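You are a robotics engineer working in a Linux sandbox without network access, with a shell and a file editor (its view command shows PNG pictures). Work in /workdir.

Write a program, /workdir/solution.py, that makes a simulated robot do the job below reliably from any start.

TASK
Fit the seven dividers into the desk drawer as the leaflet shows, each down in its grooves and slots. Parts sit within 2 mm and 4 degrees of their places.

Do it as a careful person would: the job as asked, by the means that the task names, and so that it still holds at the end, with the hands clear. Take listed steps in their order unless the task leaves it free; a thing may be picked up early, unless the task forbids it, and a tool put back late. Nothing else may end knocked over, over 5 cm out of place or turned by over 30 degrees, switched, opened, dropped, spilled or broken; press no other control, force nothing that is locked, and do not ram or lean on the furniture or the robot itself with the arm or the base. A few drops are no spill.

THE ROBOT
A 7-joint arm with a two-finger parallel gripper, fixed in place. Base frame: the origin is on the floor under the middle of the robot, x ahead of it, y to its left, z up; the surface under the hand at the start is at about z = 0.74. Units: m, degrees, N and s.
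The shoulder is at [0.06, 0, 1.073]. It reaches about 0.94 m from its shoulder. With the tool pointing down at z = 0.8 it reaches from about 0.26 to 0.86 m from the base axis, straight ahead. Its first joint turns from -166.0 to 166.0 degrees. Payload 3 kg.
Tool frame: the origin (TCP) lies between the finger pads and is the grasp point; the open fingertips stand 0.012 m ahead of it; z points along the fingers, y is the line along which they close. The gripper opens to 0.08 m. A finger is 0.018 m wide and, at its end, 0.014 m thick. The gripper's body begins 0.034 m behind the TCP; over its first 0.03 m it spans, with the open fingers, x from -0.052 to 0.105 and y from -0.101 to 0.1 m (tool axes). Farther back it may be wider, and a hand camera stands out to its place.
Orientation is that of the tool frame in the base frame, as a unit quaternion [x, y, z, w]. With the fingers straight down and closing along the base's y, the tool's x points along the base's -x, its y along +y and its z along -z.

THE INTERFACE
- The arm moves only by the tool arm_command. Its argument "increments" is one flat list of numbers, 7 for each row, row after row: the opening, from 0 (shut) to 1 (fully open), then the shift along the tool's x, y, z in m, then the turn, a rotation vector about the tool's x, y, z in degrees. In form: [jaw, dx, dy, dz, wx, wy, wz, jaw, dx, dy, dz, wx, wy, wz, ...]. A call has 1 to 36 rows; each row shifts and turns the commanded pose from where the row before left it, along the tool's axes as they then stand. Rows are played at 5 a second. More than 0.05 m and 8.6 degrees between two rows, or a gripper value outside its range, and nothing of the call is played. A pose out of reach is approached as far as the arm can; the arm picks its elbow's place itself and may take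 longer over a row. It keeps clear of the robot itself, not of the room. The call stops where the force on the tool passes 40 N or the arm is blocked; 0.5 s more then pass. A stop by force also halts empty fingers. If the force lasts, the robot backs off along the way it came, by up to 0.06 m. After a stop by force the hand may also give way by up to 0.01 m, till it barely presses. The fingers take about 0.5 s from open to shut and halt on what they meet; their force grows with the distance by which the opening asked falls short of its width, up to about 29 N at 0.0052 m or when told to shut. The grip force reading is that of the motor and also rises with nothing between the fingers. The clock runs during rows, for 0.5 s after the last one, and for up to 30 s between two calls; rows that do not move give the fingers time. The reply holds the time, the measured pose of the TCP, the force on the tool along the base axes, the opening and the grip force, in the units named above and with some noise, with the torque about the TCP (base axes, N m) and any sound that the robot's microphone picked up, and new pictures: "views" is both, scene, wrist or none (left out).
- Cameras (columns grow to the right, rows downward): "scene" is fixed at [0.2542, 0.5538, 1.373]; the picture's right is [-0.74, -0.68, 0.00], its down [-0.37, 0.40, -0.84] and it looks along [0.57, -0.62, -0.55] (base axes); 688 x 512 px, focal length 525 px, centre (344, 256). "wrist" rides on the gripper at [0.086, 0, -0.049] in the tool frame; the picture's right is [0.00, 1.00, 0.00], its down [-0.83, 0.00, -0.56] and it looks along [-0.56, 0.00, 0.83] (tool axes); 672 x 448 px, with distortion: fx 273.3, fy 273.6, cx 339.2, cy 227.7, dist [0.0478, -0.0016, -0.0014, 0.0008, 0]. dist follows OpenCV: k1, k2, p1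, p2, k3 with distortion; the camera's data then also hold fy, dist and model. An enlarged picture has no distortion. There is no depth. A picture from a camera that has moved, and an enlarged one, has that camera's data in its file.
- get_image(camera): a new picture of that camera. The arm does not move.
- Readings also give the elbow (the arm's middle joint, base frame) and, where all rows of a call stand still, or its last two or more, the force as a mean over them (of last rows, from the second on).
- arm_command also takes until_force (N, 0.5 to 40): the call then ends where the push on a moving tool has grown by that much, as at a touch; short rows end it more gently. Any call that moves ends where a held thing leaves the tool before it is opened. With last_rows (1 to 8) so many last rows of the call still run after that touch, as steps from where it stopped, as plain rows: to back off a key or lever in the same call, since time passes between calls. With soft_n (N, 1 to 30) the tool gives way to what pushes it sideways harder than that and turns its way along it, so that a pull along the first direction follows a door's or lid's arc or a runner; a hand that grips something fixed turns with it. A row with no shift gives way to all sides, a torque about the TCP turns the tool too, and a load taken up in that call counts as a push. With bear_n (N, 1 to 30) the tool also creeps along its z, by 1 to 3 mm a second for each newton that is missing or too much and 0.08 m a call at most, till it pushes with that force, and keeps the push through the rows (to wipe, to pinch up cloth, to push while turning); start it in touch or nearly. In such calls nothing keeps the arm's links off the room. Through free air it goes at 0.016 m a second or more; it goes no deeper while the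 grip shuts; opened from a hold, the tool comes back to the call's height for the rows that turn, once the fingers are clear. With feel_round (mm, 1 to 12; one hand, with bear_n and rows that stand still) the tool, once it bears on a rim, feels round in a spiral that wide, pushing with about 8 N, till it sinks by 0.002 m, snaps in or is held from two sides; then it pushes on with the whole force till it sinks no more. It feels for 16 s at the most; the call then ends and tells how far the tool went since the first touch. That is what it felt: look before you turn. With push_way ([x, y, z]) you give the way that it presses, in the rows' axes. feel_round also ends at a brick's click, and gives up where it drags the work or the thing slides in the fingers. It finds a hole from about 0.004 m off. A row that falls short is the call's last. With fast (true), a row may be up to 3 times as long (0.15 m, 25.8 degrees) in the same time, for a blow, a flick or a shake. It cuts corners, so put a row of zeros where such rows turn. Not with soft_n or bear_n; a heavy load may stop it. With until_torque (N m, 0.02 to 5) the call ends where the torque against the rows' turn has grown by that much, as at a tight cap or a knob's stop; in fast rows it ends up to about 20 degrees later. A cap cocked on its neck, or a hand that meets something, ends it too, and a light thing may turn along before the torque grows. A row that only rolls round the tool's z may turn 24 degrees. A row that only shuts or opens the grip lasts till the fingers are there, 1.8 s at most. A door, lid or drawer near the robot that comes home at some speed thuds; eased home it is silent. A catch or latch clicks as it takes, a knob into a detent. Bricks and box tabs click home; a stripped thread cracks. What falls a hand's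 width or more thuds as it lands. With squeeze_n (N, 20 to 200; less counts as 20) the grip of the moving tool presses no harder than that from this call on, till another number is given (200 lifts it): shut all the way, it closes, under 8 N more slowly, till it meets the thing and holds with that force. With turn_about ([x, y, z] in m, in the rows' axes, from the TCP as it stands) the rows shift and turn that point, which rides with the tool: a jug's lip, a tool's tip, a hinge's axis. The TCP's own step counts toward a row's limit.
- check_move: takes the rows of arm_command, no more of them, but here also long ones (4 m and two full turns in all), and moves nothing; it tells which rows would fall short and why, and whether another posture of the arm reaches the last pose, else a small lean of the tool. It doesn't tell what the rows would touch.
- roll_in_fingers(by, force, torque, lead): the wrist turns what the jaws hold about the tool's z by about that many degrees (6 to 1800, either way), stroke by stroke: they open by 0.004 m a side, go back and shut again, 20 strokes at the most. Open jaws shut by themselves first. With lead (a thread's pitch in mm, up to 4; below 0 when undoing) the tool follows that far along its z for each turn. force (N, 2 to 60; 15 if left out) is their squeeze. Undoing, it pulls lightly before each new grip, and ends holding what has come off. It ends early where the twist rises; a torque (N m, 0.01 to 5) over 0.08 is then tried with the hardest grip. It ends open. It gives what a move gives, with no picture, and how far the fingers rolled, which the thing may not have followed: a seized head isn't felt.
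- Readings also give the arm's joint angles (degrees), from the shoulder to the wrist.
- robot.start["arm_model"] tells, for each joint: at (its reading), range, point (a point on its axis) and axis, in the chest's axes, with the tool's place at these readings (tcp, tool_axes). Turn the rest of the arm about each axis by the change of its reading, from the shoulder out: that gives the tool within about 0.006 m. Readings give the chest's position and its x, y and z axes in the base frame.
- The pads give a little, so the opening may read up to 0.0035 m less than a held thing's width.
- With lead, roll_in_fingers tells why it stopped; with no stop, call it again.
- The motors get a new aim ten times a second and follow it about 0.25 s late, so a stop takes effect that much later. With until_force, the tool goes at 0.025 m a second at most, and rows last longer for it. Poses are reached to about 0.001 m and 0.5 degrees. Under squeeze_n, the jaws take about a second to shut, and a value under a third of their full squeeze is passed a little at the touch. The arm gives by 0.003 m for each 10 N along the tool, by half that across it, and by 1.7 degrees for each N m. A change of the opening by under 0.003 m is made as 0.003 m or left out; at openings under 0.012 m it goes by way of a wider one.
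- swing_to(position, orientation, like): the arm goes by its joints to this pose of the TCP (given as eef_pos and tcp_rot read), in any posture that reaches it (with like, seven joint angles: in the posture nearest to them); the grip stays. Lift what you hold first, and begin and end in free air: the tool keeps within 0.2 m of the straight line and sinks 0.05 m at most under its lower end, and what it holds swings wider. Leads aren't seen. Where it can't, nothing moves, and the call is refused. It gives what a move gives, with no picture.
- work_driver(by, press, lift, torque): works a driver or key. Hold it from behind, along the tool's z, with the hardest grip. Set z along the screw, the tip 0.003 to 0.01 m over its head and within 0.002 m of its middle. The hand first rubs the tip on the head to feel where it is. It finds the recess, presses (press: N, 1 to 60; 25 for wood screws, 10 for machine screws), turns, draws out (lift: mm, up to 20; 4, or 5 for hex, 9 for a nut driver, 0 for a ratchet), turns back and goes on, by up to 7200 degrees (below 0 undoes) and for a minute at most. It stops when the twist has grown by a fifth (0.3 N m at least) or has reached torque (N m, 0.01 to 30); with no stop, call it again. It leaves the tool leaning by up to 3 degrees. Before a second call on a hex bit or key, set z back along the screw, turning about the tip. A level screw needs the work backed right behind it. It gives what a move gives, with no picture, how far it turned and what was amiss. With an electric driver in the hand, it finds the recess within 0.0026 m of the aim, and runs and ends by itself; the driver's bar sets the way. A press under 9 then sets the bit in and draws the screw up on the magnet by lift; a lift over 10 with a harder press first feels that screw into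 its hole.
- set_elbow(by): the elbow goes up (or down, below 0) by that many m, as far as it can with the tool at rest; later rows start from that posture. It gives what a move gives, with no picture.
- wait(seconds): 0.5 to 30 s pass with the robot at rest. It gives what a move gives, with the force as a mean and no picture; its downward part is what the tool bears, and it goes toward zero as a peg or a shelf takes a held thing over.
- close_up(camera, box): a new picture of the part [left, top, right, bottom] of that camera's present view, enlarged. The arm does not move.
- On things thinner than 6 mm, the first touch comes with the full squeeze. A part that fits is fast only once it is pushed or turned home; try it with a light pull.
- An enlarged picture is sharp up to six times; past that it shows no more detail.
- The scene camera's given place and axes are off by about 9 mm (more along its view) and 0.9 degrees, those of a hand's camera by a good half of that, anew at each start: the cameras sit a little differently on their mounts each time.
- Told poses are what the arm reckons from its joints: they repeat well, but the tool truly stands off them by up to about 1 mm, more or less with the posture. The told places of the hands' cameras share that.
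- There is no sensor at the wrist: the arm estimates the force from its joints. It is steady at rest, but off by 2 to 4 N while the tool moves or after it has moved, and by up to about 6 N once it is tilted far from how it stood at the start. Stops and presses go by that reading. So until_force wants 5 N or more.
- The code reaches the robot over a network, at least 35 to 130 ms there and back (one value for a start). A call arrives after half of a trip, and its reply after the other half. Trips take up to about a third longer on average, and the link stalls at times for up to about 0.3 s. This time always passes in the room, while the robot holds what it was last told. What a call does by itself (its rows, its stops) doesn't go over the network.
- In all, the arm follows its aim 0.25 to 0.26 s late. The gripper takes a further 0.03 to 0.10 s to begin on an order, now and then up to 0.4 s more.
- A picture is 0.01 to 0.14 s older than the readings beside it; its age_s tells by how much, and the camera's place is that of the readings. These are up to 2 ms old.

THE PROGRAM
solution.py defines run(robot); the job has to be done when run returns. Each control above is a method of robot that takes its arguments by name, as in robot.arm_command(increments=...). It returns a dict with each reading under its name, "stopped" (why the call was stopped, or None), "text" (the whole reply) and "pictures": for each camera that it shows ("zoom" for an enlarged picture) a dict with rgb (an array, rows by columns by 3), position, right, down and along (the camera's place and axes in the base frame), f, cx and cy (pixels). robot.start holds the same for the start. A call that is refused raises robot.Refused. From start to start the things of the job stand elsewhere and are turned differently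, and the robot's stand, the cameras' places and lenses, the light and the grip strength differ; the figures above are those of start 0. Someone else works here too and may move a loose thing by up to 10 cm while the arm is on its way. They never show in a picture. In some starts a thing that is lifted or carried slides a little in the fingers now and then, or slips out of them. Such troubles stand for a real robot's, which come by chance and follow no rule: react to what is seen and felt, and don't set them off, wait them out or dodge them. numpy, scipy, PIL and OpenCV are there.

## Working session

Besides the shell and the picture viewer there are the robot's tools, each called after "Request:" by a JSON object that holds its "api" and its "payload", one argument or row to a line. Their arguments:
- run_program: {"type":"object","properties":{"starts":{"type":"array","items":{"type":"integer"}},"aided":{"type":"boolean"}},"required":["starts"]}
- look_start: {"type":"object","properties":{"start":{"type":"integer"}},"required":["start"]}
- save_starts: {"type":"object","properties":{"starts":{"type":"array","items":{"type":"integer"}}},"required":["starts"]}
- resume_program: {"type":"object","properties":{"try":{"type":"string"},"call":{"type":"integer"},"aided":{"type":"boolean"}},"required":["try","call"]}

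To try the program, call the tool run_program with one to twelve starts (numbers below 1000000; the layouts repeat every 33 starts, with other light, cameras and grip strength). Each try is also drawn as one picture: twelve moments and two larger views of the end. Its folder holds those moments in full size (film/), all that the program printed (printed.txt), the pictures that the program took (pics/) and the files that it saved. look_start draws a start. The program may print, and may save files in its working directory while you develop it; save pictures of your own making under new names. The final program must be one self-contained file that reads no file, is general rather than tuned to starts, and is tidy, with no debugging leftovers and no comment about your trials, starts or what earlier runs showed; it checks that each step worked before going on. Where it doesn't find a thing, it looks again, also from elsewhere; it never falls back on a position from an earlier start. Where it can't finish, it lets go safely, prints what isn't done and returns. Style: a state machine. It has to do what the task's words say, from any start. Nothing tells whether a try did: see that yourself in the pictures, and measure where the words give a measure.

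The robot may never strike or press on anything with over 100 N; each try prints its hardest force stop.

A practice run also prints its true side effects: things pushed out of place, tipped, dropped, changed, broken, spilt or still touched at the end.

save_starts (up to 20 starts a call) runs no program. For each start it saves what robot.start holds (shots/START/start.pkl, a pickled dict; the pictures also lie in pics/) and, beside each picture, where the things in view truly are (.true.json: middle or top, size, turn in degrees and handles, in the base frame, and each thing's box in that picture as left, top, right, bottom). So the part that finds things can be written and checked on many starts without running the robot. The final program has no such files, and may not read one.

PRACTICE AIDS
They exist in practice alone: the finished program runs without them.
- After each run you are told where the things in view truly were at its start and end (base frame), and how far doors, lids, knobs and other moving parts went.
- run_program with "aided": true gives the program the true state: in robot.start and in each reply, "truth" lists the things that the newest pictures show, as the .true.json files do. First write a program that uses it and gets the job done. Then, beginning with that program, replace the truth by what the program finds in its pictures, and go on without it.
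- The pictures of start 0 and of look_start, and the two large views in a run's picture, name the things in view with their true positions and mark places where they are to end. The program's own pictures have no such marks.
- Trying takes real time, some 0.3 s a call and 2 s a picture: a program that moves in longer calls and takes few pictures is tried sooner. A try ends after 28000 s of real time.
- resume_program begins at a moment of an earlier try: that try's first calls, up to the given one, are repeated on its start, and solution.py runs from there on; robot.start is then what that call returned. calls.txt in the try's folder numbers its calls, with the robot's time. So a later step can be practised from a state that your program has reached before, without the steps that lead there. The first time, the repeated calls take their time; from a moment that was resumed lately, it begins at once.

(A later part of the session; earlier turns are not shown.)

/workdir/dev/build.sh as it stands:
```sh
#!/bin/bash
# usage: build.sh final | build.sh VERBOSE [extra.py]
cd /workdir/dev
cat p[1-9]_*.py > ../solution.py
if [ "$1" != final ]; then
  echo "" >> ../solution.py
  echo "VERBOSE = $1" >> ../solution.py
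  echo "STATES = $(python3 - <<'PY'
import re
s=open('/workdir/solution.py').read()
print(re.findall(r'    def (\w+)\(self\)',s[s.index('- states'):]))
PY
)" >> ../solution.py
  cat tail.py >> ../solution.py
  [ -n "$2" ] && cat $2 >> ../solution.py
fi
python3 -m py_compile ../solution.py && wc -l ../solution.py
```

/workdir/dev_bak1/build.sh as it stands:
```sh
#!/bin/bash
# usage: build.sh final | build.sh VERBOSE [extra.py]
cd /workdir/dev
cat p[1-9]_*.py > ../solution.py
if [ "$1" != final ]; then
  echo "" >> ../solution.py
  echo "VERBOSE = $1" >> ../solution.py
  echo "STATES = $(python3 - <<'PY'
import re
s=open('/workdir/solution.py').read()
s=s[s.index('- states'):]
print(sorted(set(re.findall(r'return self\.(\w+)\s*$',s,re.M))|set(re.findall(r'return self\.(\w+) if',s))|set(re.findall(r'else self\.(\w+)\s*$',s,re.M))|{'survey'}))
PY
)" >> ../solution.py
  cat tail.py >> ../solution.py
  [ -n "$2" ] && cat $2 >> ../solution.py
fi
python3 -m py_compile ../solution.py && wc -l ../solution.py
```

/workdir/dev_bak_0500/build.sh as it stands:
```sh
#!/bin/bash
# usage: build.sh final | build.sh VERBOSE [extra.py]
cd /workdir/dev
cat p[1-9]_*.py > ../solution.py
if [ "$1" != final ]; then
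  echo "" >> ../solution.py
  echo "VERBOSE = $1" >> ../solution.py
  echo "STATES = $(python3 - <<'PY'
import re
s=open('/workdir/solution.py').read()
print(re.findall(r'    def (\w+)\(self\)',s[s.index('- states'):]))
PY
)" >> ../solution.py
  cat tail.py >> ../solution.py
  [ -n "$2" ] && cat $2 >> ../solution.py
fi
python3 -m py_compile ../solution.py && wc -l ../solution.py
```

```bash
cd /workdir; dev/build.sh final; sed -n 1,490p solution.py
```

```text
1467 ../solution.py
"""Fit the seven dividers into the desk drawer, as the leaflet shows.

The leaflet's order: the two long dividers (slots up) into the side grooves, the two cross
dividers (slots down) from front to back, then the three short ones from the front wall over
both long ones.

The kit is found by its colours and then measured by fitting the edges of a model of it to
the hand camera's pictures. The held divider and the drawer are measured in the same picture,
so that errors of the arm and of the camera's mount drop out of the alignment.

A divider that has left the fingers or its holder is searched for, dragged free if need be,
and gripped as it lies; on top of the drawer's front panel it gets the usual grip again.

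Lengths are in mm and angles in degrees; poses are 4 x 4 matrices.
"""
from collections import Counter, namedtuple
from contextlib import suppress
from itertools import product

import cv2
import numpy as np
from numpy.linalg import inv, norm
from scipy.optimize import least_squares
from scipy.spatial.transform import Rotation

RANDOM = np.random.default_rng(0)


# ---------------------------------------------------------------------------------- poses

def pose(at=(0, 0, 0), yaw=0, pitch=0, roll=0):
    matrix = np.eye(4)
    matrix[:3, :3] = Rotation.from_euler("ZYX", [yaw, pitch, roll], degrees=True).as_matrix()
    matrix[:3, 3] = at
    return matrix


def motion(steps):
    """Poses from 6-vectors: a shift and a rotation vector."""
    steps = np.asarray(steps, float)
    flat = steps.reshape(-1, 6)
    poses = np.tile(np.eye(4), (len(flat), 1, 1))
    poses[:, :3, :3] = Rotation.from_rotvec(flat[:, 3:], degrees=True).as_matrix()
    poses[:, :3, 3] = flat[:, :3]
    return poses.reshape(steps.shape[:-1] + (4, 4))


def along(axis, amounts):
    """Poses that shift along (0 to 2) or turn about (3 to 5) one axis."""
    return motion(np.multiply.outer(amounts, np.eye(6)[axis]))


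def step_between(start, end):
    """The 6-vector that leads from one pose to another, in the axes of the first."""
    change = inv(start) @ end
    return np.r_[change[:3, 3], Rotation.from_matrix(change[:3, :3]).as_rotvec(degrees=True)]


def transform(poses, points):
    turns = np.swapaxes(poses[..., :3, :3], -1, -2)
    return np.asarray(points, float) @ turns + poses[..., None, :3, 3]


def raised(frame, height):
    return pose((0, 0, height)) @ frame


def heading(frame):
    return np.degrees(np.arctan2(frame[1, 0], frame[0, 0]))


def levelled(frame):
    return pose(frame[:3, 3], heading(frame))


def is_near(first, second, tolerances):
    return (np.abs(step_between(first, second)) < tolerances).all()


def distinct(poses, tolerances, most):
    """The numbers of the first poses that are not near one before them."""
    kept = []
    for number, candidate in enumerate(poses):
        if not any(is_near(poses[other], candidate, tolerances) for other in kept):
            kept.append(number)
        if len(kept) == most:
            break
    return kept


# ---------------------------------------------------------------------- the model of the kit
# Drawer frame: the middle of its inside, on the board; x to the back, y to the left, z up.
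# Divider frame: its middle; x along it, y through it, z up.

BOARD_TOP = 755
WALL_TOP, PANEL_TOP, FLOOR_TOP, HOLDER_TOP = 62, 74, 6, 18
HALF_HEIGHT, HALF_THICK, HALF_SLOT = 25, 2, 2.5
LONG_GROOVES, CROSS_GROOVES, SHORT_GROOVES = (35, -35), (50, -50), (100, 0, -100)

Kind = namedtuple("Kind", "name half slots slots_up reversible holder_blocks grips")
LONG = Kind("long", 153.5, (-100, -50, 0, 50, 100), True, True, 124, (0, -12, -25))
CROSS = Kind("cross", 108.5, (-35, 35), False, True, 70, (-54, -60, -66, -72, -78))
SHORT = Kind("short", 77.75, (-4.25, 65.75), False, False, 40, (-23, -29, -35, -41, -47))
FLIPS = [pose(), pose(roll=180), pose(yaw=180), pose(pitch=180)]

SEAT = FLOOR_TOP + HALF_HEIGHT
PLACES = ([(LONG, pose((x, 0, SEAT), 90)) for x in LONG_GROOVES]
          + [(CROSS, pose((0, y, SEAT))) for y in CROSS_GROOVES]
          + [(SHORT, pose((-30.75, y, SEAT))) for y in SHORT_GROOVES])
HOLDERS = [(kind, pose((-10, y, HALF_HEIGHT)))
           for kind, ys in ((LONG, (225, 270)), (CROSS, (315, 360)), (SHORT, (-235, -285, -335)))
           for y in ys]

# Log brightness, log(red / green), log(green / blue).
COLOURS = {"table": (5.29, .07, .16), "board": (4.75, -.06, -.04), "block": (5.1, .08, .2),
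           "white": (5.35, .01, .02), "wall": (5.1, .19, .2), "finger": (4.4, 0, 0),
           "long": (4.9, .25, .45), "cross": (4.5, .25, .13), "short": (4.74, -.17, .19)}
MATERIALS = list(COLOURS)


class Body:
    """A rigid thing: boxes that hide and obstruct, and edges that can be measured."""

    def __init__(self, boxes, edges=(), spacing=3):
        self.pose = np.eye(4)
        self.boxes = np.sort(np.array([box[1:] for box in boxes], float), axis=2)
        self.materials = np.array([MATERIALS.index(box[0]) for box in boxes])
        self.bounds = np.c_[self.boxes[..., 0].min(0), self.boxes[..., 1].max(0)][None]
        points, directions, numbers = [], [], []
        for number, (start, end) in enumerate(np.array(edges, float)):
            length = norm(end - start)
            count = max(3, int(length / spacing))
            points += list(start + np.outer((np.arange(count) + 1) / (count + 1), end - start))
            directions += [(end - start) / length] * count
            numbers += [number] * count
        self.points, self.directions = np.array(points), np.array(directions)
        self.edge_numbers = np.array(numbers)


def make_board():
    boxes = [("board", (-170, 150), (-400, 400), (-15, 0))]
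    for (kind, holder), end, side in product(HOLDERS, (-1, 1), (-1, 1)):
        x, y = holder[0, 3] + end * kind.holder_blocks, holder[1, 3]
        boxes.append(("block", (x - 10, x + 10), (y + 3 * side, y + 9 * side), (0, HOLDER_TOP)))
    for side, x in product((-1, 1), (-70, 66)):
        boxes.append(("block", (x - 20, x + 20), (163 * side, 178 * side), (0, 8)))
    return Body(boxes)


def make_surroundings():
    """The table, and the room left to the leaflet behind the board and to the work beside it."""
    leaflet = [((180 + z / 2, 400), (-280, 280), (-15, z + 15)) for z in range(0, 250, 40)]
    beside = [((-300, 600), (y, np.copysign(900, y)), (-15, z))
              for y, z in ((-408, 30), (-435, 50), (-650, 130), (520, 130))]
    table = ((-600, 600), (-900, 900), (-60, -15))
    return Body([("table", *box) for box in (table, *leaflet, *beside)])


def make_drawer():
    boxes = [("white", (-105, 105), (-150, 150), (0, FLOOR_TOP)),
             ("white", (-133, -117), (-174, 174), (0, PANEL_TOP)),
             ("block", (-152, -133), (-12, 12), (25, 50))]
    edges = [((116.8, -150, WALL_TOP), (116.8, 150, WALL_TOP))]
    edges += [((x, -172, PANEL_TOP), (x, 172, PANEL_TOP)) for x in (-132.8, -117)]
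    for side in (-1, 1):
        boxes += [("wall", (-117, 117), (150 * side, 162 * side), (0, WALL_TOP)),
                  ("wall", (105 * side, 117 * side), (-162, 162), (0, WALL_TOP))]
        edges += [((-105, 161.8 * side, WALL_TOP), (113, 161.8 * side, WALL_TOP)),
                  ((-132, 173.7 * side, PANEL_TOP), (-118, 173.7 * side, PANEL_TOP)),
                  ((-117, 173.7 * side, 4), (-117, 173.7 * side, PANEL_TOP - 2))]
    walls = [(pose((0, 150, 0)), 105, LONG_GROOVES), (pose((0, -150, 0)), 105, LONG_GROOVES),
             (pose((105, 0, 0), 90), 150, CROSS_GROOVES),
             (pose((-105, 0, 0), 90), 150, CROSS_GROOVES + SHORT_GROOVES)]
    for wall, half, grooves in walls:
        cuts = [-half, *sorted(grooves), half]
        for (a, b), z in product(zip(cuts, cuts[1:]), (FLOOR_TOP, WALL_TOP)):
            edges.append(transform(wall, [(a + 5, 0, z), (b - 5, 0, z)]))
        for groove, side in product(grooves, (-HALF_SLOT, HALF_SLOT)):
            edges.append(transform(wall, [(groove + side, 0, FLOOR_TOP + 2),
                                          (groove + side, 0, WALL_TOP - 4)]))
    return Body(boxes, edges)


class Divider(Body):
    def __init__(self, kind, holder):
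        self.kind, self.holder, self.place = kind, holder, None
        up = 1 if kind.slots_up else -1
        half, top, thick = kind.half, HALF_HEIGHT * up, (-HALF_THICK, HALF_THICK)
        at_slotted, at_plain = (2, 3) if kind.slots_up else (3, 2)
        outline = [(2 - half, -top), (-half, at_plain * up - top),
                   (-half, top - at_slotted * up), (2 - half, top)]
        for slot in kind.slots:
            left, right = slot - HALF_SLOT, slot + HALF_SLOT
            outline += [(left - 2, top), (left, top - 3 * up), (left, 0),
                        (right, 0), (right, top - 3 * up), (right + 2, top)]
        outline += [(-x, z) for x, z in outline[3::-1]]
        edges = [((x, thick[0], z), (x, thick[1], z)) for x, z in outline]
        for (a, b), y in product(zip(outline, outline[1:] + outline[:1]), thick):
            if norm(np.subtract(a, b)) > 4:
                edges.append(((a[0], y, a[1]), (b[0], y, b[1])))
        boxes = [(kind.name, (2 - half, half - 2), thick, (-top, 0)),
                 (kind.name, (-half, half), thick, (3 * up - top, 0))]
        cuts = [-half - HALF_SLOT, *kind.slots, half + HALF_SLOT]
        for a, b in zip(cuts, cuts[1:]):
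            a, b = a + HALF_SLOT, b - HALF_SLOT
            boxes += [(kind.name, (a + 2, b - 2), thick, (-up, top)),
                      (kind.name, (a, b), thick, (-up, top - 3 * up))]
        super().__init__(boxes, edges, spacing=2)
        self.pose = holder

    def corners(self):
        return np.array(list(product(*self.bounds[0])))


def make_fingers(opening):
    boxes = []
    for side in (-1, 1):
        inner = opening / 2 + .2
        boxes += [("finger", (-11, 11), (inner * side, (inner + 19) * side), (-9, 14)),
                  ("finger", (-13, 14), ((inner + 7) * side, (inner + 27) * side), (-22, -4)),
                  ("finger", (-13, 16), ((inner + 12) * side, (inner + 33) * side), (-60, -18))]
    return Body(boxes)


def first_hits(origin, rays, boxes, inset):
    """For each ray and box, the multiple of the ray at which it enters the box."""
    rays = np.where(np.abs(rays) < 1e-9, 1e-9, rays)[:, None]
    low = (boxes[..., 0] + inset - origin) / rays
    high = (boxes[..., 1] - inset - origin) / rays
    enter, leave = np.minimum(low, high).max(2), np.maximum(low, high).min(2)
    return np.where((enter < leave) & (leave > 0), enter, np.inf)


def cast(origin, points, bodies, inset=.25):
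    """The rays from origin through points: where each first meets a body, and what material."""
    nearest, materials = np.full(len(points), np.inf), np.zeros(len(points), int)
    for body in bodies:
        start = transform(inv(body.pose), [origin])[0]
        rays = transform(inv(body.pose), points) - start
        near = np.flatnonzero(first_hits(start, rays, body.bounds, inset)[:, 0] < nearest)
        hits = first_hits(start, rays[near], body.boxes, inset)
        closer = hits.min(1) < nearest[near]
        nearest[near[closer]] = hits.min(1)[closer]
        materials[near[closer]] = body.materials[hits.argmin(1)[closer]]
    return nearest, materials


# ---------------------------------------------------------------------------------- seeing

def camera_pose(picture):
    axes = np.c_[picture["right"], picture["down"], picture["along"]]
    frame = pose(1000 * np.asarray(picture["position"]))
    frame[:3, :3] = Rotation.from_matrix(axes).as_matrix()
    return frame


class View:
    """A picture with its camera; from the hand camera, also the tool and the fingers."""

    def __init__(self, picture, tool=None, opening=80, mount=None):
        self.camera = camera_pose(picture) if mount is None else tool @ mount
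        self.focal = np.array([picture["f"], picture.get("fy", picture["f"])])
        self.centre = np.array([picture["cx"], picture["cy"]])
        self.distortion = np.array(picture.get("dist", np.zeros(5)))
        self.rgb = np.asarray(picture["rgb"], np.float32)
        self.size = np.array(self.rgb.shape[1::-1])
        self.tone = cv2.GaussianBlur((self.rgb / 255) ** .7, (0, 0), .6)
        self.tool, self.fingers = tool, []
        if tool is not None:
            self.fingers = [make_fingers(opening)]
            self.fingers[0].pose = tool

    def project(self, points, margin=2):
        """The pixels of points in the base frame, and which of them are in the picture."""
        local = (points - self.camera[:3, 3]) @ self.camera[:3, :3]
        depth = np.maximum(local[..., 2], 1)
        x, y = local[..., 0] / depth, local[..., 1] / depth
        k1, k2, p1, p2, _ = self.distortion
        r2 = np.minimum(x * x + y * y, 4)
        gain = 1 + r2 * (k1 + k2 * r2) + 2 * (p1 * y + p2 * x)
        pixels = np.stack([x * gain + p2 * r2, y * gain + p1 * r2], -1) * self.focal + self.centre
        inside = ((pixels > margin) & (pixels < self.size - 1 - margin)).all(-1)
        return pixels, inside & (local[..., 2] > 15) & (r2 < 4)

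    def colours(self, blur):
        red, green, blue = np.log(cv2.GaussianBlur(self.rgb, (0, 0), blur) + 10).transpose(2, 0, 1)
        return np.dstack([(red + green + blue) / 3, red - green, green - blue])

    def free_pixels(self):
        """A mask of the pixels that the fingers leave free."""
        mask = np.ones(self.rgb.shape[:2], np.uint8)
        for fingers in self.fingers:
            for box in fingers.boxes:
                pixels, _ = self.project(transform(fingers.pose, list(product(*box))))
                cv2.fillConvexPoly(mask, cv2.convexHull(pixels.astype(np.int32)), 0)
        return mask.astype(bool)

    def render(self, bodies, step=3):
        """For each pixel, how far off the model has something there, and of what material."""
        spots = np.dstack(np.meshgrid(*[np.arange(1., size + step, step) for size in self.size]))
        lens = np.diag([*self.focal, 1])
        lens[:2, 2] = self.centre
        rays = cv2.undistortPoints(spots.reshape(-1, 1, 2), lens, self.distortion)[:, 0]
        rays = np.c_[rays, np.ones(len(rays))]
        rays = transform(self.camera, rays / norm(rays, axis=1)[:, None])
        return [np.kron(values.reshape(spots.shape[:2]), np.ones((step, step), values.dtype))
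                [:self.size[1], :self.size[0]]
                for values in cast(self.camera[:3, 3], rays, bodies + self.fingers, inset=0)]

    def read(self, image, points):
        """An image's values at points of the base frame, and which of them are in it."""
        pixels, inside = self.project(points)
        column, row = np.moveaxis(np.clip(pixels + .5, 0, self.size - 1).astype(int), -1, 0)
        return image[row, column], inside


def climb(score, poses, spread, rounds, brood=24):
    """Improves each pose by random steps in its own axes; returns them, the best first."""
    index = np.arange(len(poses))
    for scale in np.geomspace(1, .1, rounds):
        steps = RANDOM.normal(size=(len(poses), brood, 6)) * spread * scale
        steps[:, 0] = 0
        trials = poses[:, None] @ motion(steps)
        scores = score(trials.reshape(-1, 4, 4)).reshape(len(poses), brood)
        poses, best = trials[index, scores.argmax(1)], scores.max(1)
    order = np.argsort(-best)
    return poses[order], best[order]


def colour_matcher(views, bodies, frame, eyes, pitch):
    """A score for poses of the kit: how well its colours, as seen from eyes, match the views."""
    weights, parts = np.array([.4, 1.5, 1], np.float32), []
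    grid = np.array(list(product(np.arange(-215, 200, pitch), np.arange(-440, 441, pitch), [-15])))
    grid = transform(frame, grid + RANDOM.uniform(-.4, .4, grid.shape) * (pitch, pitch, 0))
    for view, eye in zip(views, eyes):
        reach, materials = cast(eye, grid, bodies, inset=0)
        expected = np.array(list(COLOURS.values()))[materials]
        points = transform(inv(frame), eye + (grid - eye) * np.minimum(reach, 1)[:, None])
        blur = .25 * pitch * view.focal[0] / norm(view.camera[:3, 3] - frame[:3, 3])
        image = np.dstack([view.colours(max(blur, 1)) * weights, view.free_pixels()])
        parts.append((view, image, points, expected * weights))

    def score(poses):
        total = weight = 0
        for view, image, points, expected in parts:
            values, inside = view.read(image, transform(poses, points))
            used = (inside * values[..., 3])[..., None]
            count = used.sum(1, keepdims=True) + 1e-6
            a, b = [used * (x - (used * x).sum(1, keepdims=True) / count)
                    for x in (values[..., :3], expected)]
            match = (a * b).sum((1, 2)) / np.sqrt((a * a).sum((1, 2)) * (b * b).sum((1, 2)) + 1e-6)
            share = count[:, 0, 0] / len(points)
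            total, weight = total + match * share, weight + share
        return total / (weight + .25)
    return score


def search_kit(views, bodies, frame):
    """The pose of the kit by its colours, anywhere within reach, and the match (up to 1)."""
    above = transform(frame, [(-300, 0, 700)] * len(views))
    score = colour_matcher(views, bodies, frame, above, 48)
    radius, bearing, turn = np.array(list(product(
        np.arange(400, 901, 45), np.radians(np.arange(-130, 131, 4)), np.arange(-72, 73, 12)))).T
    poses = motion(np.c_[radius * np.cos(bearing), radius * np.sin(bearing), BOARD_TOP + 0 * turn,
                         0 * turn, 0 * turn, np.degrees(bearing) + turn])
    scores = np.concatenate([score(part) for part in np.array_split(poses, 10)])
    poses, _ = climb(score, poses[np.argsort(-scores)[:40]], (25, 25, 0, 0, 0, 6), 6)
    starts = poses[distinct(poses, (50, 50, 1, 1, 1, 10), 4)]
    return max((match_kit(views, bodies, frame, start) for start in starts),
               key=lambda result: result[1])


def match_kit(views, bodies, frame, start):
    """Refines a pose of the kit by its colours; the bodies stand as they do at frame."""
    for pitch, spread in ((20, (20, 20, 0, 0, 0, 4)), (12, (6, 6, 0, 0, 0, 1))):
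        eyes = transform(frame @ inv(start), [view.camera[:3, 3] for view in views])
        score = colour_matcher(views, bodies, frame, eyes, pitch)
        (start,), (match,) = climb(score, start[None], spread, 10, brood=30)
    return start, match


Fit = namedtuple("Fit", "pose support score slack")
Samples = namedtuple("Samples", "slopes weights peaks strengths")
PROFILE_STEP = .5
# An edge counts if it shows from all round the lens, which leaves out those of grazing faces.
EYE_RING = [(4, 2.5, 0), (-4, 2.5, 0), (0, -5, 0)]


def sample_edges(body, frame, pivot, view, others, reach, most):
    """For visible edge points of the body, the picture's edges within reach pixels across them."""
    points = transform(frame, body.points)
    pixels, inside = view.project(points, margin=4)
    along = view.project(points + .1 * body.directions @ frame[:3, :3].T)[0] - pixels
    eye = view.camera[:3, 3]
    stretch = norm(along, axis=1) * norm(points - eye, axis=1) / (.1 * view.focal[0])
    chosen = np.flatnonzero(inside & (stretch > .2))
    kept, body.pose = body.pose, frame
    for origin in transform(view.camera, EYE_RING):
        chosen = chosen[cast(origin, points[chosen], [body, *others, *view.fingers])[0] > 1]
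    body.pose = kept
    if not len(chosen):
        return None

    # The points of one edge share its bias, so that a long edge counts less than their number.
    numbers, stride = body.edge_numbers[chosen], 1 + len(chosen) // most
    weights = (stride / (.09 + .006 * np.bincount(numbers)[numbers]))[::stride]
    chosen = chosen[::stride]
    pixels, along = pixels[chosen], along[chosen] / norm(along[chosen], axis=1)[:, None]
    across = along[:, ::-1] * (1, -1)
    nudged = frame @ pivot @ motion(.01 * np.eye(6)) @ inv(pivot)
    slopes = ((view.project(transform(nudged, body.points[chosen]))[0] - pixels) * across).sum(2).T

    offsets = np.arange(-reach - 1, reach + 1.01, PROFILE_STEP)
    profile = 0
    for side in (-1, 0, 1):
        spots = (pixels + side * along)[:, None] + offsets[:, None] * across[:, None]
        profile = profile + cv2.remap(view.tone, spots.astype(np.float32), None, cv2.INTER_CUBIC,
                                      borderMode=cv2.BORDER_REPLICATE) / 3
    gradient = norm(profile[:, 2:] - profile[:, :-2], axis=2)
    before, here, after = gradient[:, :-2], gradient[:, 1:-1], gradient[:, 2:]
    bend = np.minimum(before - 2 * here + after, -1e-9)
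    exact = offsets[2:-2] + PROFILE_STEP * .5 * (before - after) / bend
    is_peak = (here > before) & (here >= after) & (here > .012)
    is_peak &= here > .3 * cv2.dilate(here, np.ones((1, 11), np.uint8))
    columns = np.arange(here.shape[1])
    left = np.maximum.accumulate(np.where(is_peak, columns, -999), axis=1)
    right = np.minimum.accumulate(np.where(is_peak, columns, 999)[:, ::-1], axis=1)[:, ::-1]
    closest = np.clip(np.where(columns - left <= right - columns, left, right), 0, columns[-1])
    strengths = np.where(is_peak, np.minimum(here / .04, 1), 0)
    return Samples(slopes / .01, weights,
                   np.take_along_axis(np.where(is_peak, exact, 999), closest, 1),
                   np.take_along_axis(strengths, closest, 1))


def fit_edges(body, views, others, spread, start=None, pivot=np.eye(4), tries=200):
    """Fits the body's edges to the views, within spread of start (in the pivot's axes).

    The support is the share of the visible edges that the pictures confirm, the score their
    amount, and the slack the uncertainty that is left along each axis.
    """
    start = body.pose if start is None else start
    spread = np.array(spread, float)
    prior, total = np.diag(spread ** -2.), np.zeros(6)
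    wide = (6, 4, 3, 2, 1.5, 1, .7, .7)
    stages = [(40, 300, tries, 1, wide), (16, 300, tries // 4, .4, wide)] * (tries > 0)
    stages += [(4, 3000, 1, 0, (1, .7, .7)), (3, 3000, 1, 0, (.7, .5, .5))]
    for reach, most, count, scatter, widths in stages:
        frame = start @ pivot @ motion(total) @ inv(pivot)
        found = [sample_edges(body, frame, pivot, view, others, reach, most) for view in views]
        found = [samples for samples in found if samples is not None]
        if not found:
            return Fit(start, 0, 0, spread)
        slopes, weights, peaks, strengths = map(np.concatenate, zip(*found))
        squares = (slopes[:, :, None] * slopes[:, None]).reshape(-1, 36)
        steps = RANDOM.normal(size=(count, 6)) * spread * scatter
        steps *= RANDOM.uniform(.2, 1.3, (count, 6))
        steps[0] = 0
        rows = np.arange(len(slopes))
        for width in widths:
            shifts = steps @ slopes.T
            columns = (np.clip(shifts + reach, 0, 2 * reach) / PROFILE_STEP + .5).astype(int)
            errors = peaks[rows, columns] - shifts
            pull = weights * strengths[rows, columns]
            scores = (pull * np.exp(-errors ** 2)).sum(1)
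            pull = pull / (1 + (errors / width) ** 2) ** 2
            stiffness = (pull @ squares).reshape(-1, 6, 6) + prior
            force = (pull * errors) @ slopes - (steps + total) @ prior
            steps += np.linalg.solve(stiffness, force[..., None])[..., 0]
            steps = np.clip(steps + total, -3 * spread, 3 * spread) - total
        best = np.argmax(scores - 2 * (((steps + total) / spread) ** 2).sum(1))
        total = total + steps[best]
    return Fit(start @ pivot @ motion(total) @ inv(pivot), scores[best] / weights.sum(),
               scores[best], np.sqrt(np.diag(inv(stiffness[best]))))


def solve_mount(sightings, mount, drawer):
    """The camera's pose on the tool and the drawer's pose, from (tool, drawer in camera) pairs."""
    def residuals(x):
        new_mount, new_drawer = mount @ motion(x[:6]), drawer @ motion(x[6:])
        errors = [step_between(new_drawer, tool @ new_mount @ seen) / (.5, .5, .5, .1, .1, .1)
                  for tool, seen in sightings]
        return np.concatenate(errors + [x[:6] / (4, 4, 4, .5, .5, .5), new_drawer[2, :2] / 1e-3,
                                        [(new_drawer[2, 3] - BOARD_TOP) / 2]])
    x = least_squares(residuals, np.zeros(12), loss="soft_l1", f_scale=2).x
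    return mount @ motion(x[:6]), drawer @ motion(x[6:])


# ------------------------------------------------------------------ seeing a stray divider

# How a divider's colour changes when its face turns up to the light.
```

```bash
cd /workdir; sed -n 490,910p solution.py
```

```text
# How a divider's colour changes when its face turns up to the light.
LIT = {"long": (.55, -.08, .09), "cross": (.5, .07, .11), "short": (.25, .01, .04)}


class Palette:
    """The colour of each material in the present light, learnt from views of the known kit."""

    def __init__(self):
        self.samples = {name: np.array([colour]) for name, colour in COLOURS.items()}

    def learn(self, view, bodies):
        colours, materials = view.colours(1)[::3, ::3], view.render(bodies)[1]
        for number, name in enumerate(MATERIALS):
            inside = cv2.erode((materials == number).astype(np.uint8), np.ones((7, 7)))
            self.samples[name] = np.r_[self.samples[name], colours[inside[::3, ::3] > 0]]

    def evidence(self, view, kind, materials):
        """For each pixel, from -1 to 1: whether it shows a divider that the model has not there."""
        colours, odds, expected = view.colours(1), Counter(), {}
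        for number, (name, samples) in enumerate(self.samples.items()):
            middle = np.median(samples, axis=0)
            distances = norm((samples - middle)[:, 1:], axis=1)
            usual = samples[distances <= np.quantile(distances, .9)] - middle
            spread = usual.T @ usual / len(usual) + np.diag([.15, .016, .016]) ** 2
            for shift in np.linspace(0, LIT.get(name, 0), 3 if name in LIT else 1):
                offsets = colours - middle - shift
                squares = (offsets @ inv(spread) * offsets).sum(2)
                odds[name] += (1 + squares / 6) ** -4.5 / np.sqrt(np.linalg.det(spread))
            expected[name] = cv2.dilate((materials == number).astype(np.float32), np.ones((5, 5)))
        rest = 1 + sum(odds[name] * (.05 + expected[name]) for name in odds if name != kind.name)
        balance = (odds[kind.name] - rest) / (odds[kind.name] + rest)
        return cv2.GaussianBlur(np.minimum(balance, 1 - expected[kind.name]), (0, 0), 1)


def stray_poses(kind, views, others, palette, spot):
    """The poses near a spot in which a divider best covers what the views show of one."""
    maps = []
    for view in views:
        depth, materials = view.render(others)
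        maps.append(np.dstack([palette.evidence(view, kind, materials), depth]))

    def evidence(points):
        for view, image in zip(views, maps):
            values, inside = view.read(image, points)
            rays = points - view.camera[:3, 3]
            distances = norm(rays, axis=-1)
            shown = inside & (distances < values[..., 1] + 2)
            yield values[..., 0] * shown, rays / distances[..., None]

    # The colour has to fill the divider's face, and to end at its rim.
    steps = np.linspace(-1, 1, 25)
    face = np.array(list(product(steps * (kind.half - 2), [0], np.linspace(-23, 23, 6))))
    face[:, 0] += RANDOM.uniform(-2, 2, len(face))
    rim = np.array(list(product(steps * (kind.half + 8), [0], (-35, 35))))

    def score(poses):
        total = 0
        for values, rays in evidence(transform(poses, np.r_[face, rim])):
            area = np.abs(rays @ poses[:, :3, :3])
            filled = (values * (area @ (0, 1, HALF_THICK / HALF_HEIGHT)))[:, :len(face)]
            spilt = (np.maximum(values, 0) * area[..., 1])[:, len(face):]
            total = total + filled.mean(1) - .7 * spilt.mean(1)
        return total

    room = np.mgrid[-170:171:5, -170:171:5, -43:120:5].reshape(3, -1).T
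    room = spot + room[norm(room[:, :2], axis=1) < 170]
    votes = sum(values + np.minimum(values, 0) for values, _ in evidence(room))
    hull = room[votes > max(1.1, .6 * votes.max())]
    if len(hull) < 10:
        return []
    first, second = hull[RANDOM.integers(len(hull), size=(2, 4000))]
    dx, dy, dz = (second - first).T
    poses = (along(5, np.degrees(np.arctan2(dy, dx)))
             @ along(4, np.degrees(np.arctan2(-dz, np.hypot(dx, dy))))
             @ along(3, RANDOM.uniform(0, 180, len(dx))))
    poses[:, :3, 3] = (first + second) / 2
    poses, _ = climb(score, poses[np.argsort(-score(poses))[:40]], (20, 8, 8, 25, 6, 6), 12)
    poses = poses[distinct(poses, (30, 10, 10, 30, 10, 10), 8)]
    poses, scores = climb(score, poses, (8, 3, 3, 8, 2, 2), 14)
    return poses[scores > max(.05, .3 * scores[0])]


def find_stray(divider, views, others, palette, spot):
    """The poses in which a divider is seen near a spot, any way up; the likeliest first."""
    flips = FLIPS[:2 if divider.kind.reversible else 4]
    starts = [start @ flip for start in stray_poses(divider.kind, views, others, palette, spot)
              for flip in flips]
    fits = [fit_edges(divider, views, others, (4, 2, 2, 5, 1.5, 1.5), starts[number])
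            for number in distinct(starts, (8, 4, 4, 10, 3, 3), 16)]
    fits = [fit for fit in fits if fit.support > .5 and fit.slack.max() < 1]
    return [fit.pose for fit in sorted(fits, key=lambda fit: -fit.score * fit.support ** 2)]


# ------------------------------------------------------------------ gripping a stray divider

TOOL_DOWN = pose(pitch=180)
FINGERTIP = 12              # ahead of the TCP
GRIP_HEIGHT = 14            # of the TCP over the middle of a divider, in the usual grip
FACES, EDGES = 2 * HALF_THICK, 2 * HALF_HEIGHT
SHOULDER, WRIST = np.array([60, 0, 1073]), (0, 0, -210)
REACH = 788                 # of the wrist from the shoulder, with a margin
ALIKE = (60, 60, 60, 10, 10, 10)    # tool poses this close are equally hard to reach

# The hand as boxes in the tool frame, drawn out backward along the way that it comes.
# The fingertips are taken short, since they may touch what a divider lies on.
HAND = np.array([[(-22, 22), (-102, 102), (-400, -34)], [(-53, -28), (-26, 26), (-400, -44)],
                 [(20, 80), (-7, 7), (-400, -62)], [(65, 106), (-15, 15), (-400, -45)],
                 [(-48, 48), (-48, 48), (-400, -105)]])
FINGER = np.array([[(-10, 10), (0, thickness), (-400, z)]
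                   for thickness, z in ((14.5, 9), (18, 0), (22, -10), (27, -21))])

# The tool's pose and opening, the size that the fingers shut on, and the divider's pose in them.
Grip = namedtuple("Grip", "cost tool opening size grasp")
# The tool's pose with the fingertips on a divider, and its two shifts in the base frame.
Drag = namedtuple("Drag", "tool corner end")


def hand_boxes(openings):
    boxes = np.r_[HAND, FINGER, FINGER * [[1], [-1], [1]]]
    sides = np.r_[np.zeros(len(HAND)), np.ones(len(FINGER)), -np.ones(len(FINGER))]
    return boxes + np.multiply.outer(np.outer(openings, sides), [[0], [.5], [0]])


def closing_boxes(openings, sizes):
    """The room that the fingers pass through as they shut."""
    boxes = np.tile([(-9., 9), (0, 0), (-34, 8)], (len(openings), 2, 1, 1))
    boxes[:, 0, 1] = np.c_[sizes, openings] / 2
    boxes[:, 1, 1] = np.c_[openings, sizes] / -2
    return boxes


def clearance(frames, boxes, bodies, floor):
    """For each frame and its boxes, the least gap to the bodies; not exact below the floor."""
    least, backs = np.full(len(frames), 20.), inv(frames)
    middles, halves = boxes.mean(3), np.ptp(boxes, axis=3) / 2
    for body in bodies:
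        left = np.flatnonzero(least > floor)
        seen = backs[left] @ body.pose
        own = np.swapaxes(seen[:, :3, :3], 1, 2)
        crossed = np.cross(own[:, :, None], np.eye(3)).reshape(-1, 9, 3) + 1e-9
        axes = np.concatenate([np.broadcast_to(np.eye(3), own.shape), own, crossed], axis=1)
        axes = np.swapaxes(axes / norm(axes, axis=2, keepdims=True), 1, 2)
        centres, extents = middles[left] @ axes, halves[left] @ np.abs(axes)
        for box in body.boxes:
            apart = np.abs(transform(seen, [box.mean(1)]) @ axes - centres) - extents
            apart -= (np.ptp(box, axis=1) / 2 @ np.abs(own @ axes))[:, None]
            least[left] = np.minimum(least[left], apart.max(2).min(1))
    return least


def outreach(tools):
    """How far the wrist is from the shoulder."""
    return norm(transform(tools, [WRIST])[..., 0, :] - SHOULDER, axis=-1)


def bearing(frames):
    return np.degrees(np.arctan2(frames[..., 1, 3], frames[..., 0, 3]))


def wrist_turn(tools):
    """The tool's yaw from the arm's bearing, counted within the range of the last joint."""
    yaw = np.degrees(np.arctan2(-tools[..., 0, 1], tools[..., 1, 1]))
    return (yaw - bearing(tools) + 135) % 360 - 135


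def rank_tools(cost, tools, openings, shifts, bodies):
    """The numbers of the tool poses that stay clear of the bodies at each shift, best first."""
    tilt = np.degrees(np.arccos(np.clip(-tools[:, 2, 2], -1, 1)))
    cost = cost + (tilt / 25) ** 2 + (np.maximum(np.abs(wrist_turn(tools) - 45) - 110, 0) / 30) ** 2
    chosen = np.flatnonzero(np.isfinite(cost) & (tilt < 62) & (outreach(tools) < REACH + 25))
    least = np.full(len(cost), np.inf)
    for shift in shifts:
        gaps = clearance(pose(shift) @ tools[chosen], hand_boxes(openings[chosen]), bodies, 1.5)
        least[chosen] = np.minimum(least[chosen], gaps)
        chosen = chosen[gaps > 1.5]
    return chosen[np.argsort((cost + (np.maximum(5 - least, 0) / 3) ** 2)[chosen])]


def spots_along(kind):
    count = int((kind.half - 10) / 12)
    return np.r_[np.linspace(-1, 1, 2 * count + 1) * (kind.half - 10), kind.grips[::2]]


def face_grips(kind, frame):
    """The grips on both faces, over the top edge of frame. Where the tool leans against the
    divider, the fingers pinch its edge and turn it into line as they lift it."""
    spot, overlap, swing, lean, spare = np.array(list(product(
        spots_along(kind), (23, 15), range(-15, 61, 15),
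        (-45, -35, -25, -15, -8, 0, 8, 15, 25, 35, 45), (8, 16)))).T
    pinch = along(0, spot) @ along(2, HALF_HEIGHT - overlap / 2)
    hand = along(2, FINGERTIP - overlap / 2) @ along(4, swing) @ TOOL_DOWN
    leaning = frame @ pinch @ along(3, lean)
    opening = overlap * np.abs(np.tan(np.radians(lean))) + FACES / np.cos(np.radians(lean)) + spare
    cost = (np.abs(spot - np.median(kind.grips)) / 100 + (spot / 100) ** 2 + (swing / 25) ** 2
            + (lean / 15) ** 2 + .7 * (overlap < 20) + .7 * (spare < 10))
    cost[(np.abs(lean) > 15) & (leaning[:, 2, 2] < frame[2, 2])] = np.inf
    return Grip(cost, leaning @ hand, opening, np.full(len(cost), FACES), inv(pinch @ hand))


def edge_grips(kind, frame):
    """The grips on both long edges, over the +y face of frame."""
    spot, depth, swing, lean, opening = np.array(list(product(
        spots_along(kind), (1, 2.5, 6, 11), range(-15, 31, 15), range(-18, 19, 6), (57, 64)))).T
    rise = HALF_HEIGHT * np.abs(np.sin(np.radians(lean)))
    offset = (along(0, spot) @ pose(roll=-90) @ along(2, FINGERTIP - depth - rise)
              @ along(4, swing) @ along(3, lean) @ TOOL_DOWN)
    cost = (5 + (spot / 60) ** 2 + (swing / 20) ** 2 + (lean / 10) ** 2 + 4 / depth
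            + .7 * (opening < 60))
    cost[depth + 2 * rise > 17] = np.inf
    return Grip(cost, frame @ offset, opening, np.full(len(cost), EDGES), inv(offset))


def plan_grips(kind, frame, others, sizes=(FACES, EDGES)):
    """The ways to grip a divider that lies at frame, the best first."""
    parts = []
    for (number, flip), size in product(enumerate(FLIPS), sizes):
        grips = (face_grips if size == FACES else edge_grips)(kind, frame @ flip)
        if number % (2 if kind.reversible else 4):
            # A wrong way round: after such a grip on its faces it has to be laid down again.
            grips = grips._replace(grasp=grips.grasp @ flip, cost=grips.cost + 12 * (size == FACES))
        parts.append(grips)
    grips = Grip(*map(np.concatenate, zip(*parts)))
    itself = Body([(kind.name, *np.outer((kind.half, HALF_THICK, HALF_HEIGHT), (-1, 1)))])
    itself.pose = frame
    ranked = rank_tools(grips.cost, grips.tool, grips.opening, [(0, 0, 0)], [itself, *others])
    closing = closing_boxes(grips.opening[ranked], grips.size[ranked])
    ranked = ranked[clearance(grips.tool[ranked], closing, others, -1) > -1]
    ranked = ranked[distinct(grips.tool[ranked], ALIKE, 20)]
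    return [Grip(*[values[number] for values in grips]) for number in ranked]


def slides(divider, others):
    """The level paths of two legs, as (corner, end), on which a divider meets nothing."""
    steps, upright, found = np.arange(0, 161, 5), abs(divider.pose[2, 1]) < .2, []
    for turn, bend in product((0, 90, 180, 270), (90, -90)):
        first, second = [np.outer(steps, pose(yaw=heading(divider.pose) + yaw)[:3, 0])
                         for yaw in (turn, turn + bend)]
        frames = np.tile(divider.pose, (len(steps) ** 2, 1, 1))
        frames[:, :3, 3] += (first[:, None] + second).reshape(-1, 3)
        boxes = np.tile(divider.bounds, (len(frames), 1, 1, 1))
        gaps = np.array([clearance(frames, boxes, [body], 0) for body in others]).T
        free = (gaps > np.minimum(gaps[0], -1) - 1).all(1).reshape(len(steps), -1)
        free = np.cumprod(free[:, :1], axis=0) * np.cumprod(free, axis=1)
        tight = 1 - cv2.blur(free.astype(float), (1, 3))
        for a, b in np.argwhere(free):
            toppling = upright * steps[a if turn % 180 else b]
            cost = steps[a] + steps[b] + 60 * tight[a, b] + 5 * toppling
            found.append((cost, first[a], first[a] + second[b]))
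    return [path for _, *path in sorted(found, key=lambda entry: entry[0])]


def settled(divider):
    """The pose that a nearly flat divider takes once it is off whatever props it up."""
    frame = divider.pose
    if abs(frame[2, 1]) < .9:
        return frame
    height = transform(frame, divider.corners())[:, 2].min() + HALF_THICK
    return pose((*frame[:2, 3], height), heading(frame), roll=np.copysign(90, frame[2, 1]))


def drag_paths(divider, others, stir):
    """The paths that end where a divider can be gripped, then any that may turn or tip it.
    To stir it, only the latter."""
    tried = [np.zeros(3)]
    for corner, end in [] if stir else slides(divider, others):
        if len(tried) < 60 and norm(tried - end, axis=1).min() > 19:
            tried.append(end)
            grips = plan_grips(divider.kind, pose(end) @ settled(divider), others)
            if grips and grips[0].cost < 15 + len(tried) / 5:
                last = end - corner if norm(end - corner) else end
                yield corner, end + 10 * last / norm(last)
    for length, spread in ((50, 20), (25, 20), (25, 90)):
        for yaw in RANDOM.permutation([90, -90]) + RANDOM.uniform(-spread, spread, 2):
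            yield np.zeros(3), length * pose(yaw=heading(divider.pose) + yaw)[:3, 0]


def plan_drags(divider, others, stir):
    """The ways to drag a divider to a better place with the fingertips, the best first."""
    count, frame = 4000, divider.pose
    up = 1 if abs(frame[2, 1]) > .35 else 2
    points = RANDOM.uniform(-.8, .8, (count, 3)) * divider.bounds[0, :, 1]
    points[:, up] = np.sign(frame[2, up]) * divider.bounds[0, up, 1]
    tips = RANDOM.uniform((-8, -12, FINGERTIP), (8, 12, FINGERTIP), (count, 3))
    tools = (along(3, RANDOM.normal(0, 12, count)) @ along(4, RANDOM.normal(0, 12, count))
             @ along(5, RANDOM.uniform(0, 360, count)) @ TOOL_DOWN)
    tools[:, :3, 3] = transform(frame, points) - transform(tools, tips[:, None])[:, 0]
    squareness = np.abs(tools[:, :3, 2] @ frame[:3, up])
    cost = (((points / (40, 10, 15)) ** 2).sum(1) + ((tips[:, :2] / 8) ** 2).sum(1)
            + 30 * (1 - squareness))
    for corner, end in drag_paths(divider, others, stir):
        shifts = np.r_[np.linspace(0, corner, 8), np.linspace(corner, end, 8)]
        ranked = tools[rank_tools(cost, tools, np.zeros(count), shifts, others)]
        for number in distinct(ranked, ALIKE, 5):
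            yield Drag(ranked[number], corner, end)


# ---------------------------------------------------------------------------------- the arm

TOUCH_FORCE, FULL_OPENING = 8, 80
ARRIVED = (4, 4, 4, 2, 2, 2)


class Slipped(Exception):
    """What the fingers held has left them."""


class Blocked(Exception):
    """The tool has not arrived where it was sent."""


class Arm:
    """Moves the tool to poses of the base frame, and takes pictures."""

    def __init__(self, robot):
        self.robot = robot
        self.note(robot.start)
        self.aim, self.opening, self.load = self.tool, FULL_OPENING, None
        self.told_mount = inv(self.tool) @ camera_pose(robot.start["pictures"]["wrist"])
        self.mount = self.told_mount

    def note(self, reply):
        self.tool = pose(1000 * np.asarray(reply["eef_pos"]))
        self.tool[:3, :3] = Rotation.from_quat(reply["tcp_rot"]).as_matrix()
        self.width, self.joints = 1000 * reply["width"], reply["joint angles"]
        self.elbow = 1000 * np.asarray(reply["elbow"])

    def rows_through(self, targets, stride, turn=7):
        """The rows that lead through the targets, and the aim after each."""
        rows, aims = [], [self.aim]
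        for target in targets:
            start, whole = aims[-1], step_between(aims[-1], target)
            count = int(max(norm(whole[:3]) / stride, norm(whole[3:]) / turn)) + 1
            for share in np.arange(1, count + 1) / count:
                step = step_between(aims[-1], start @ motion(whole * share))
                step = np.r_[step[:3].round(1), step[3:].round(2)]
                rows.append([self.opening / FULL_OPENING, *step[:3] / 1000, *step[3:]])
                aims.append(aims[-1] @ motion(step))
        rest = [self.opening / FULL_OPENING] + 6 * [0]
        return rows + 2 * [rest], aims[1:] + 2 * aims[-1:]

    def reaches(self, *targets):
        rows, _ = self.rows_through(targets, 150, 30)
        return "short" not in self.robot.check_move(increments=np.ravel(rows[:36]).tolist())["text"]

    def move(self, *targets, stride=35, **options):
        """Goes through the targets in straight lines; tells whether nothing stopped it."""
        rows, aims = self.rows_through(targets, stride)
        for first in range(0, len(rows), 36):
            part = slice(first, first + 36)
            reply = self.robot.arm_command(increments=np.ravel(rows[part]).tolist(), **options)
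            self.note(reply)
            arrived = not reply["stopped"] and is_near(aims[part][-1], self.tool, ARRIVED)
            self.aim = aims[part][-1] if arrived else self.tool
            if self.load and not self.spans(self.load):
                self.load = None
                raise Slipped
            if not arrived:
                return False
        return True

    def go(self, *targets, stride=35):
        """A move that has to arrive; if it does not, the tool goes back the way that it came."""
        way = [self.aim, *self.rows_through(targets, stride)[1]]
        if not self.move(*targets, stride=stride):
            reached = np.argmin([norm(step_between(self.tool, aim)) for aim in way])
            self.move(*way[max(reached - 1, 0)::-1])
            raise Blocked

    def raise_elbow(self):
        """Brings the elbow back up where a slanted grip has left it out to the side."""
        if abs((self.elbow - SHOULDER) @ pose(yaw=bearing(self.tool))[:3, 1]) > 100:
            self.note(self.robot.set_elbow(by=.3))

    def swing_shoulder_to_front(self):
        """Changes to the plain posture of the arm; the tool ends where it began."""
        self.note(self.robot.set_elbow(by=.3))
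        _, shoulder, _, elbow, _, wrist, _ = self.joints
        with suppress(self.robot.Refused):
            self.note(self.robot.swing_to(
                position=(self.aim[:3, 3] / 1000).tolist(),
                orientation=Rotation.from_matrix(self.aim[:3, :3]).as_quat().tolist(),
                like=[bearing(self.aim), -shoulder, 0, elbow, 0, wrist, -wrist_turn(self.aim)]))
            self.aim = self.tool

    def touch(self, target, force=TOUCH_FORCE):
        """Goes gently toward the target; tells whether the way was free. The force reading
        drifts in motion, so a touch counts only if it comes again at the same spot."""
        for extra in (0, 3, 6, 9):
            before = self.tool
            if self.move(target, stride=4, until_force=force + extra):
                return True
            if extra and norm(step_between(before, self.tool)[:3]) < 2:
                break
        return False

    def spans(self, size):
        return .85 * size - 1.4 < self.width < size + 2.5

    def grip(self, size):
        """Shuts the fingers; tells whether they hold something of that size."""
        self.open(0)
        self.load = size if self.spans(size) else None
        return self.load is not None

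    def open(self, opening):
        self.opening, self.load = opening, None
        self.move(self.aim)

    def view_of(self, picture):
        tool = camera_pose(picture) @ inv(self.told_mount)
        return View(picture, tool, self.width, self.mount)

    def look(self):
        return self.view_of(self.robot.get_image(camera="wrist")["pictures"]["wrist"])

    def look_from_room(self):
        return View(self.robot.get_image(camera="scene")["pictures"]["scene"])


# ---------------------------------------------------------------------------------- the job
```

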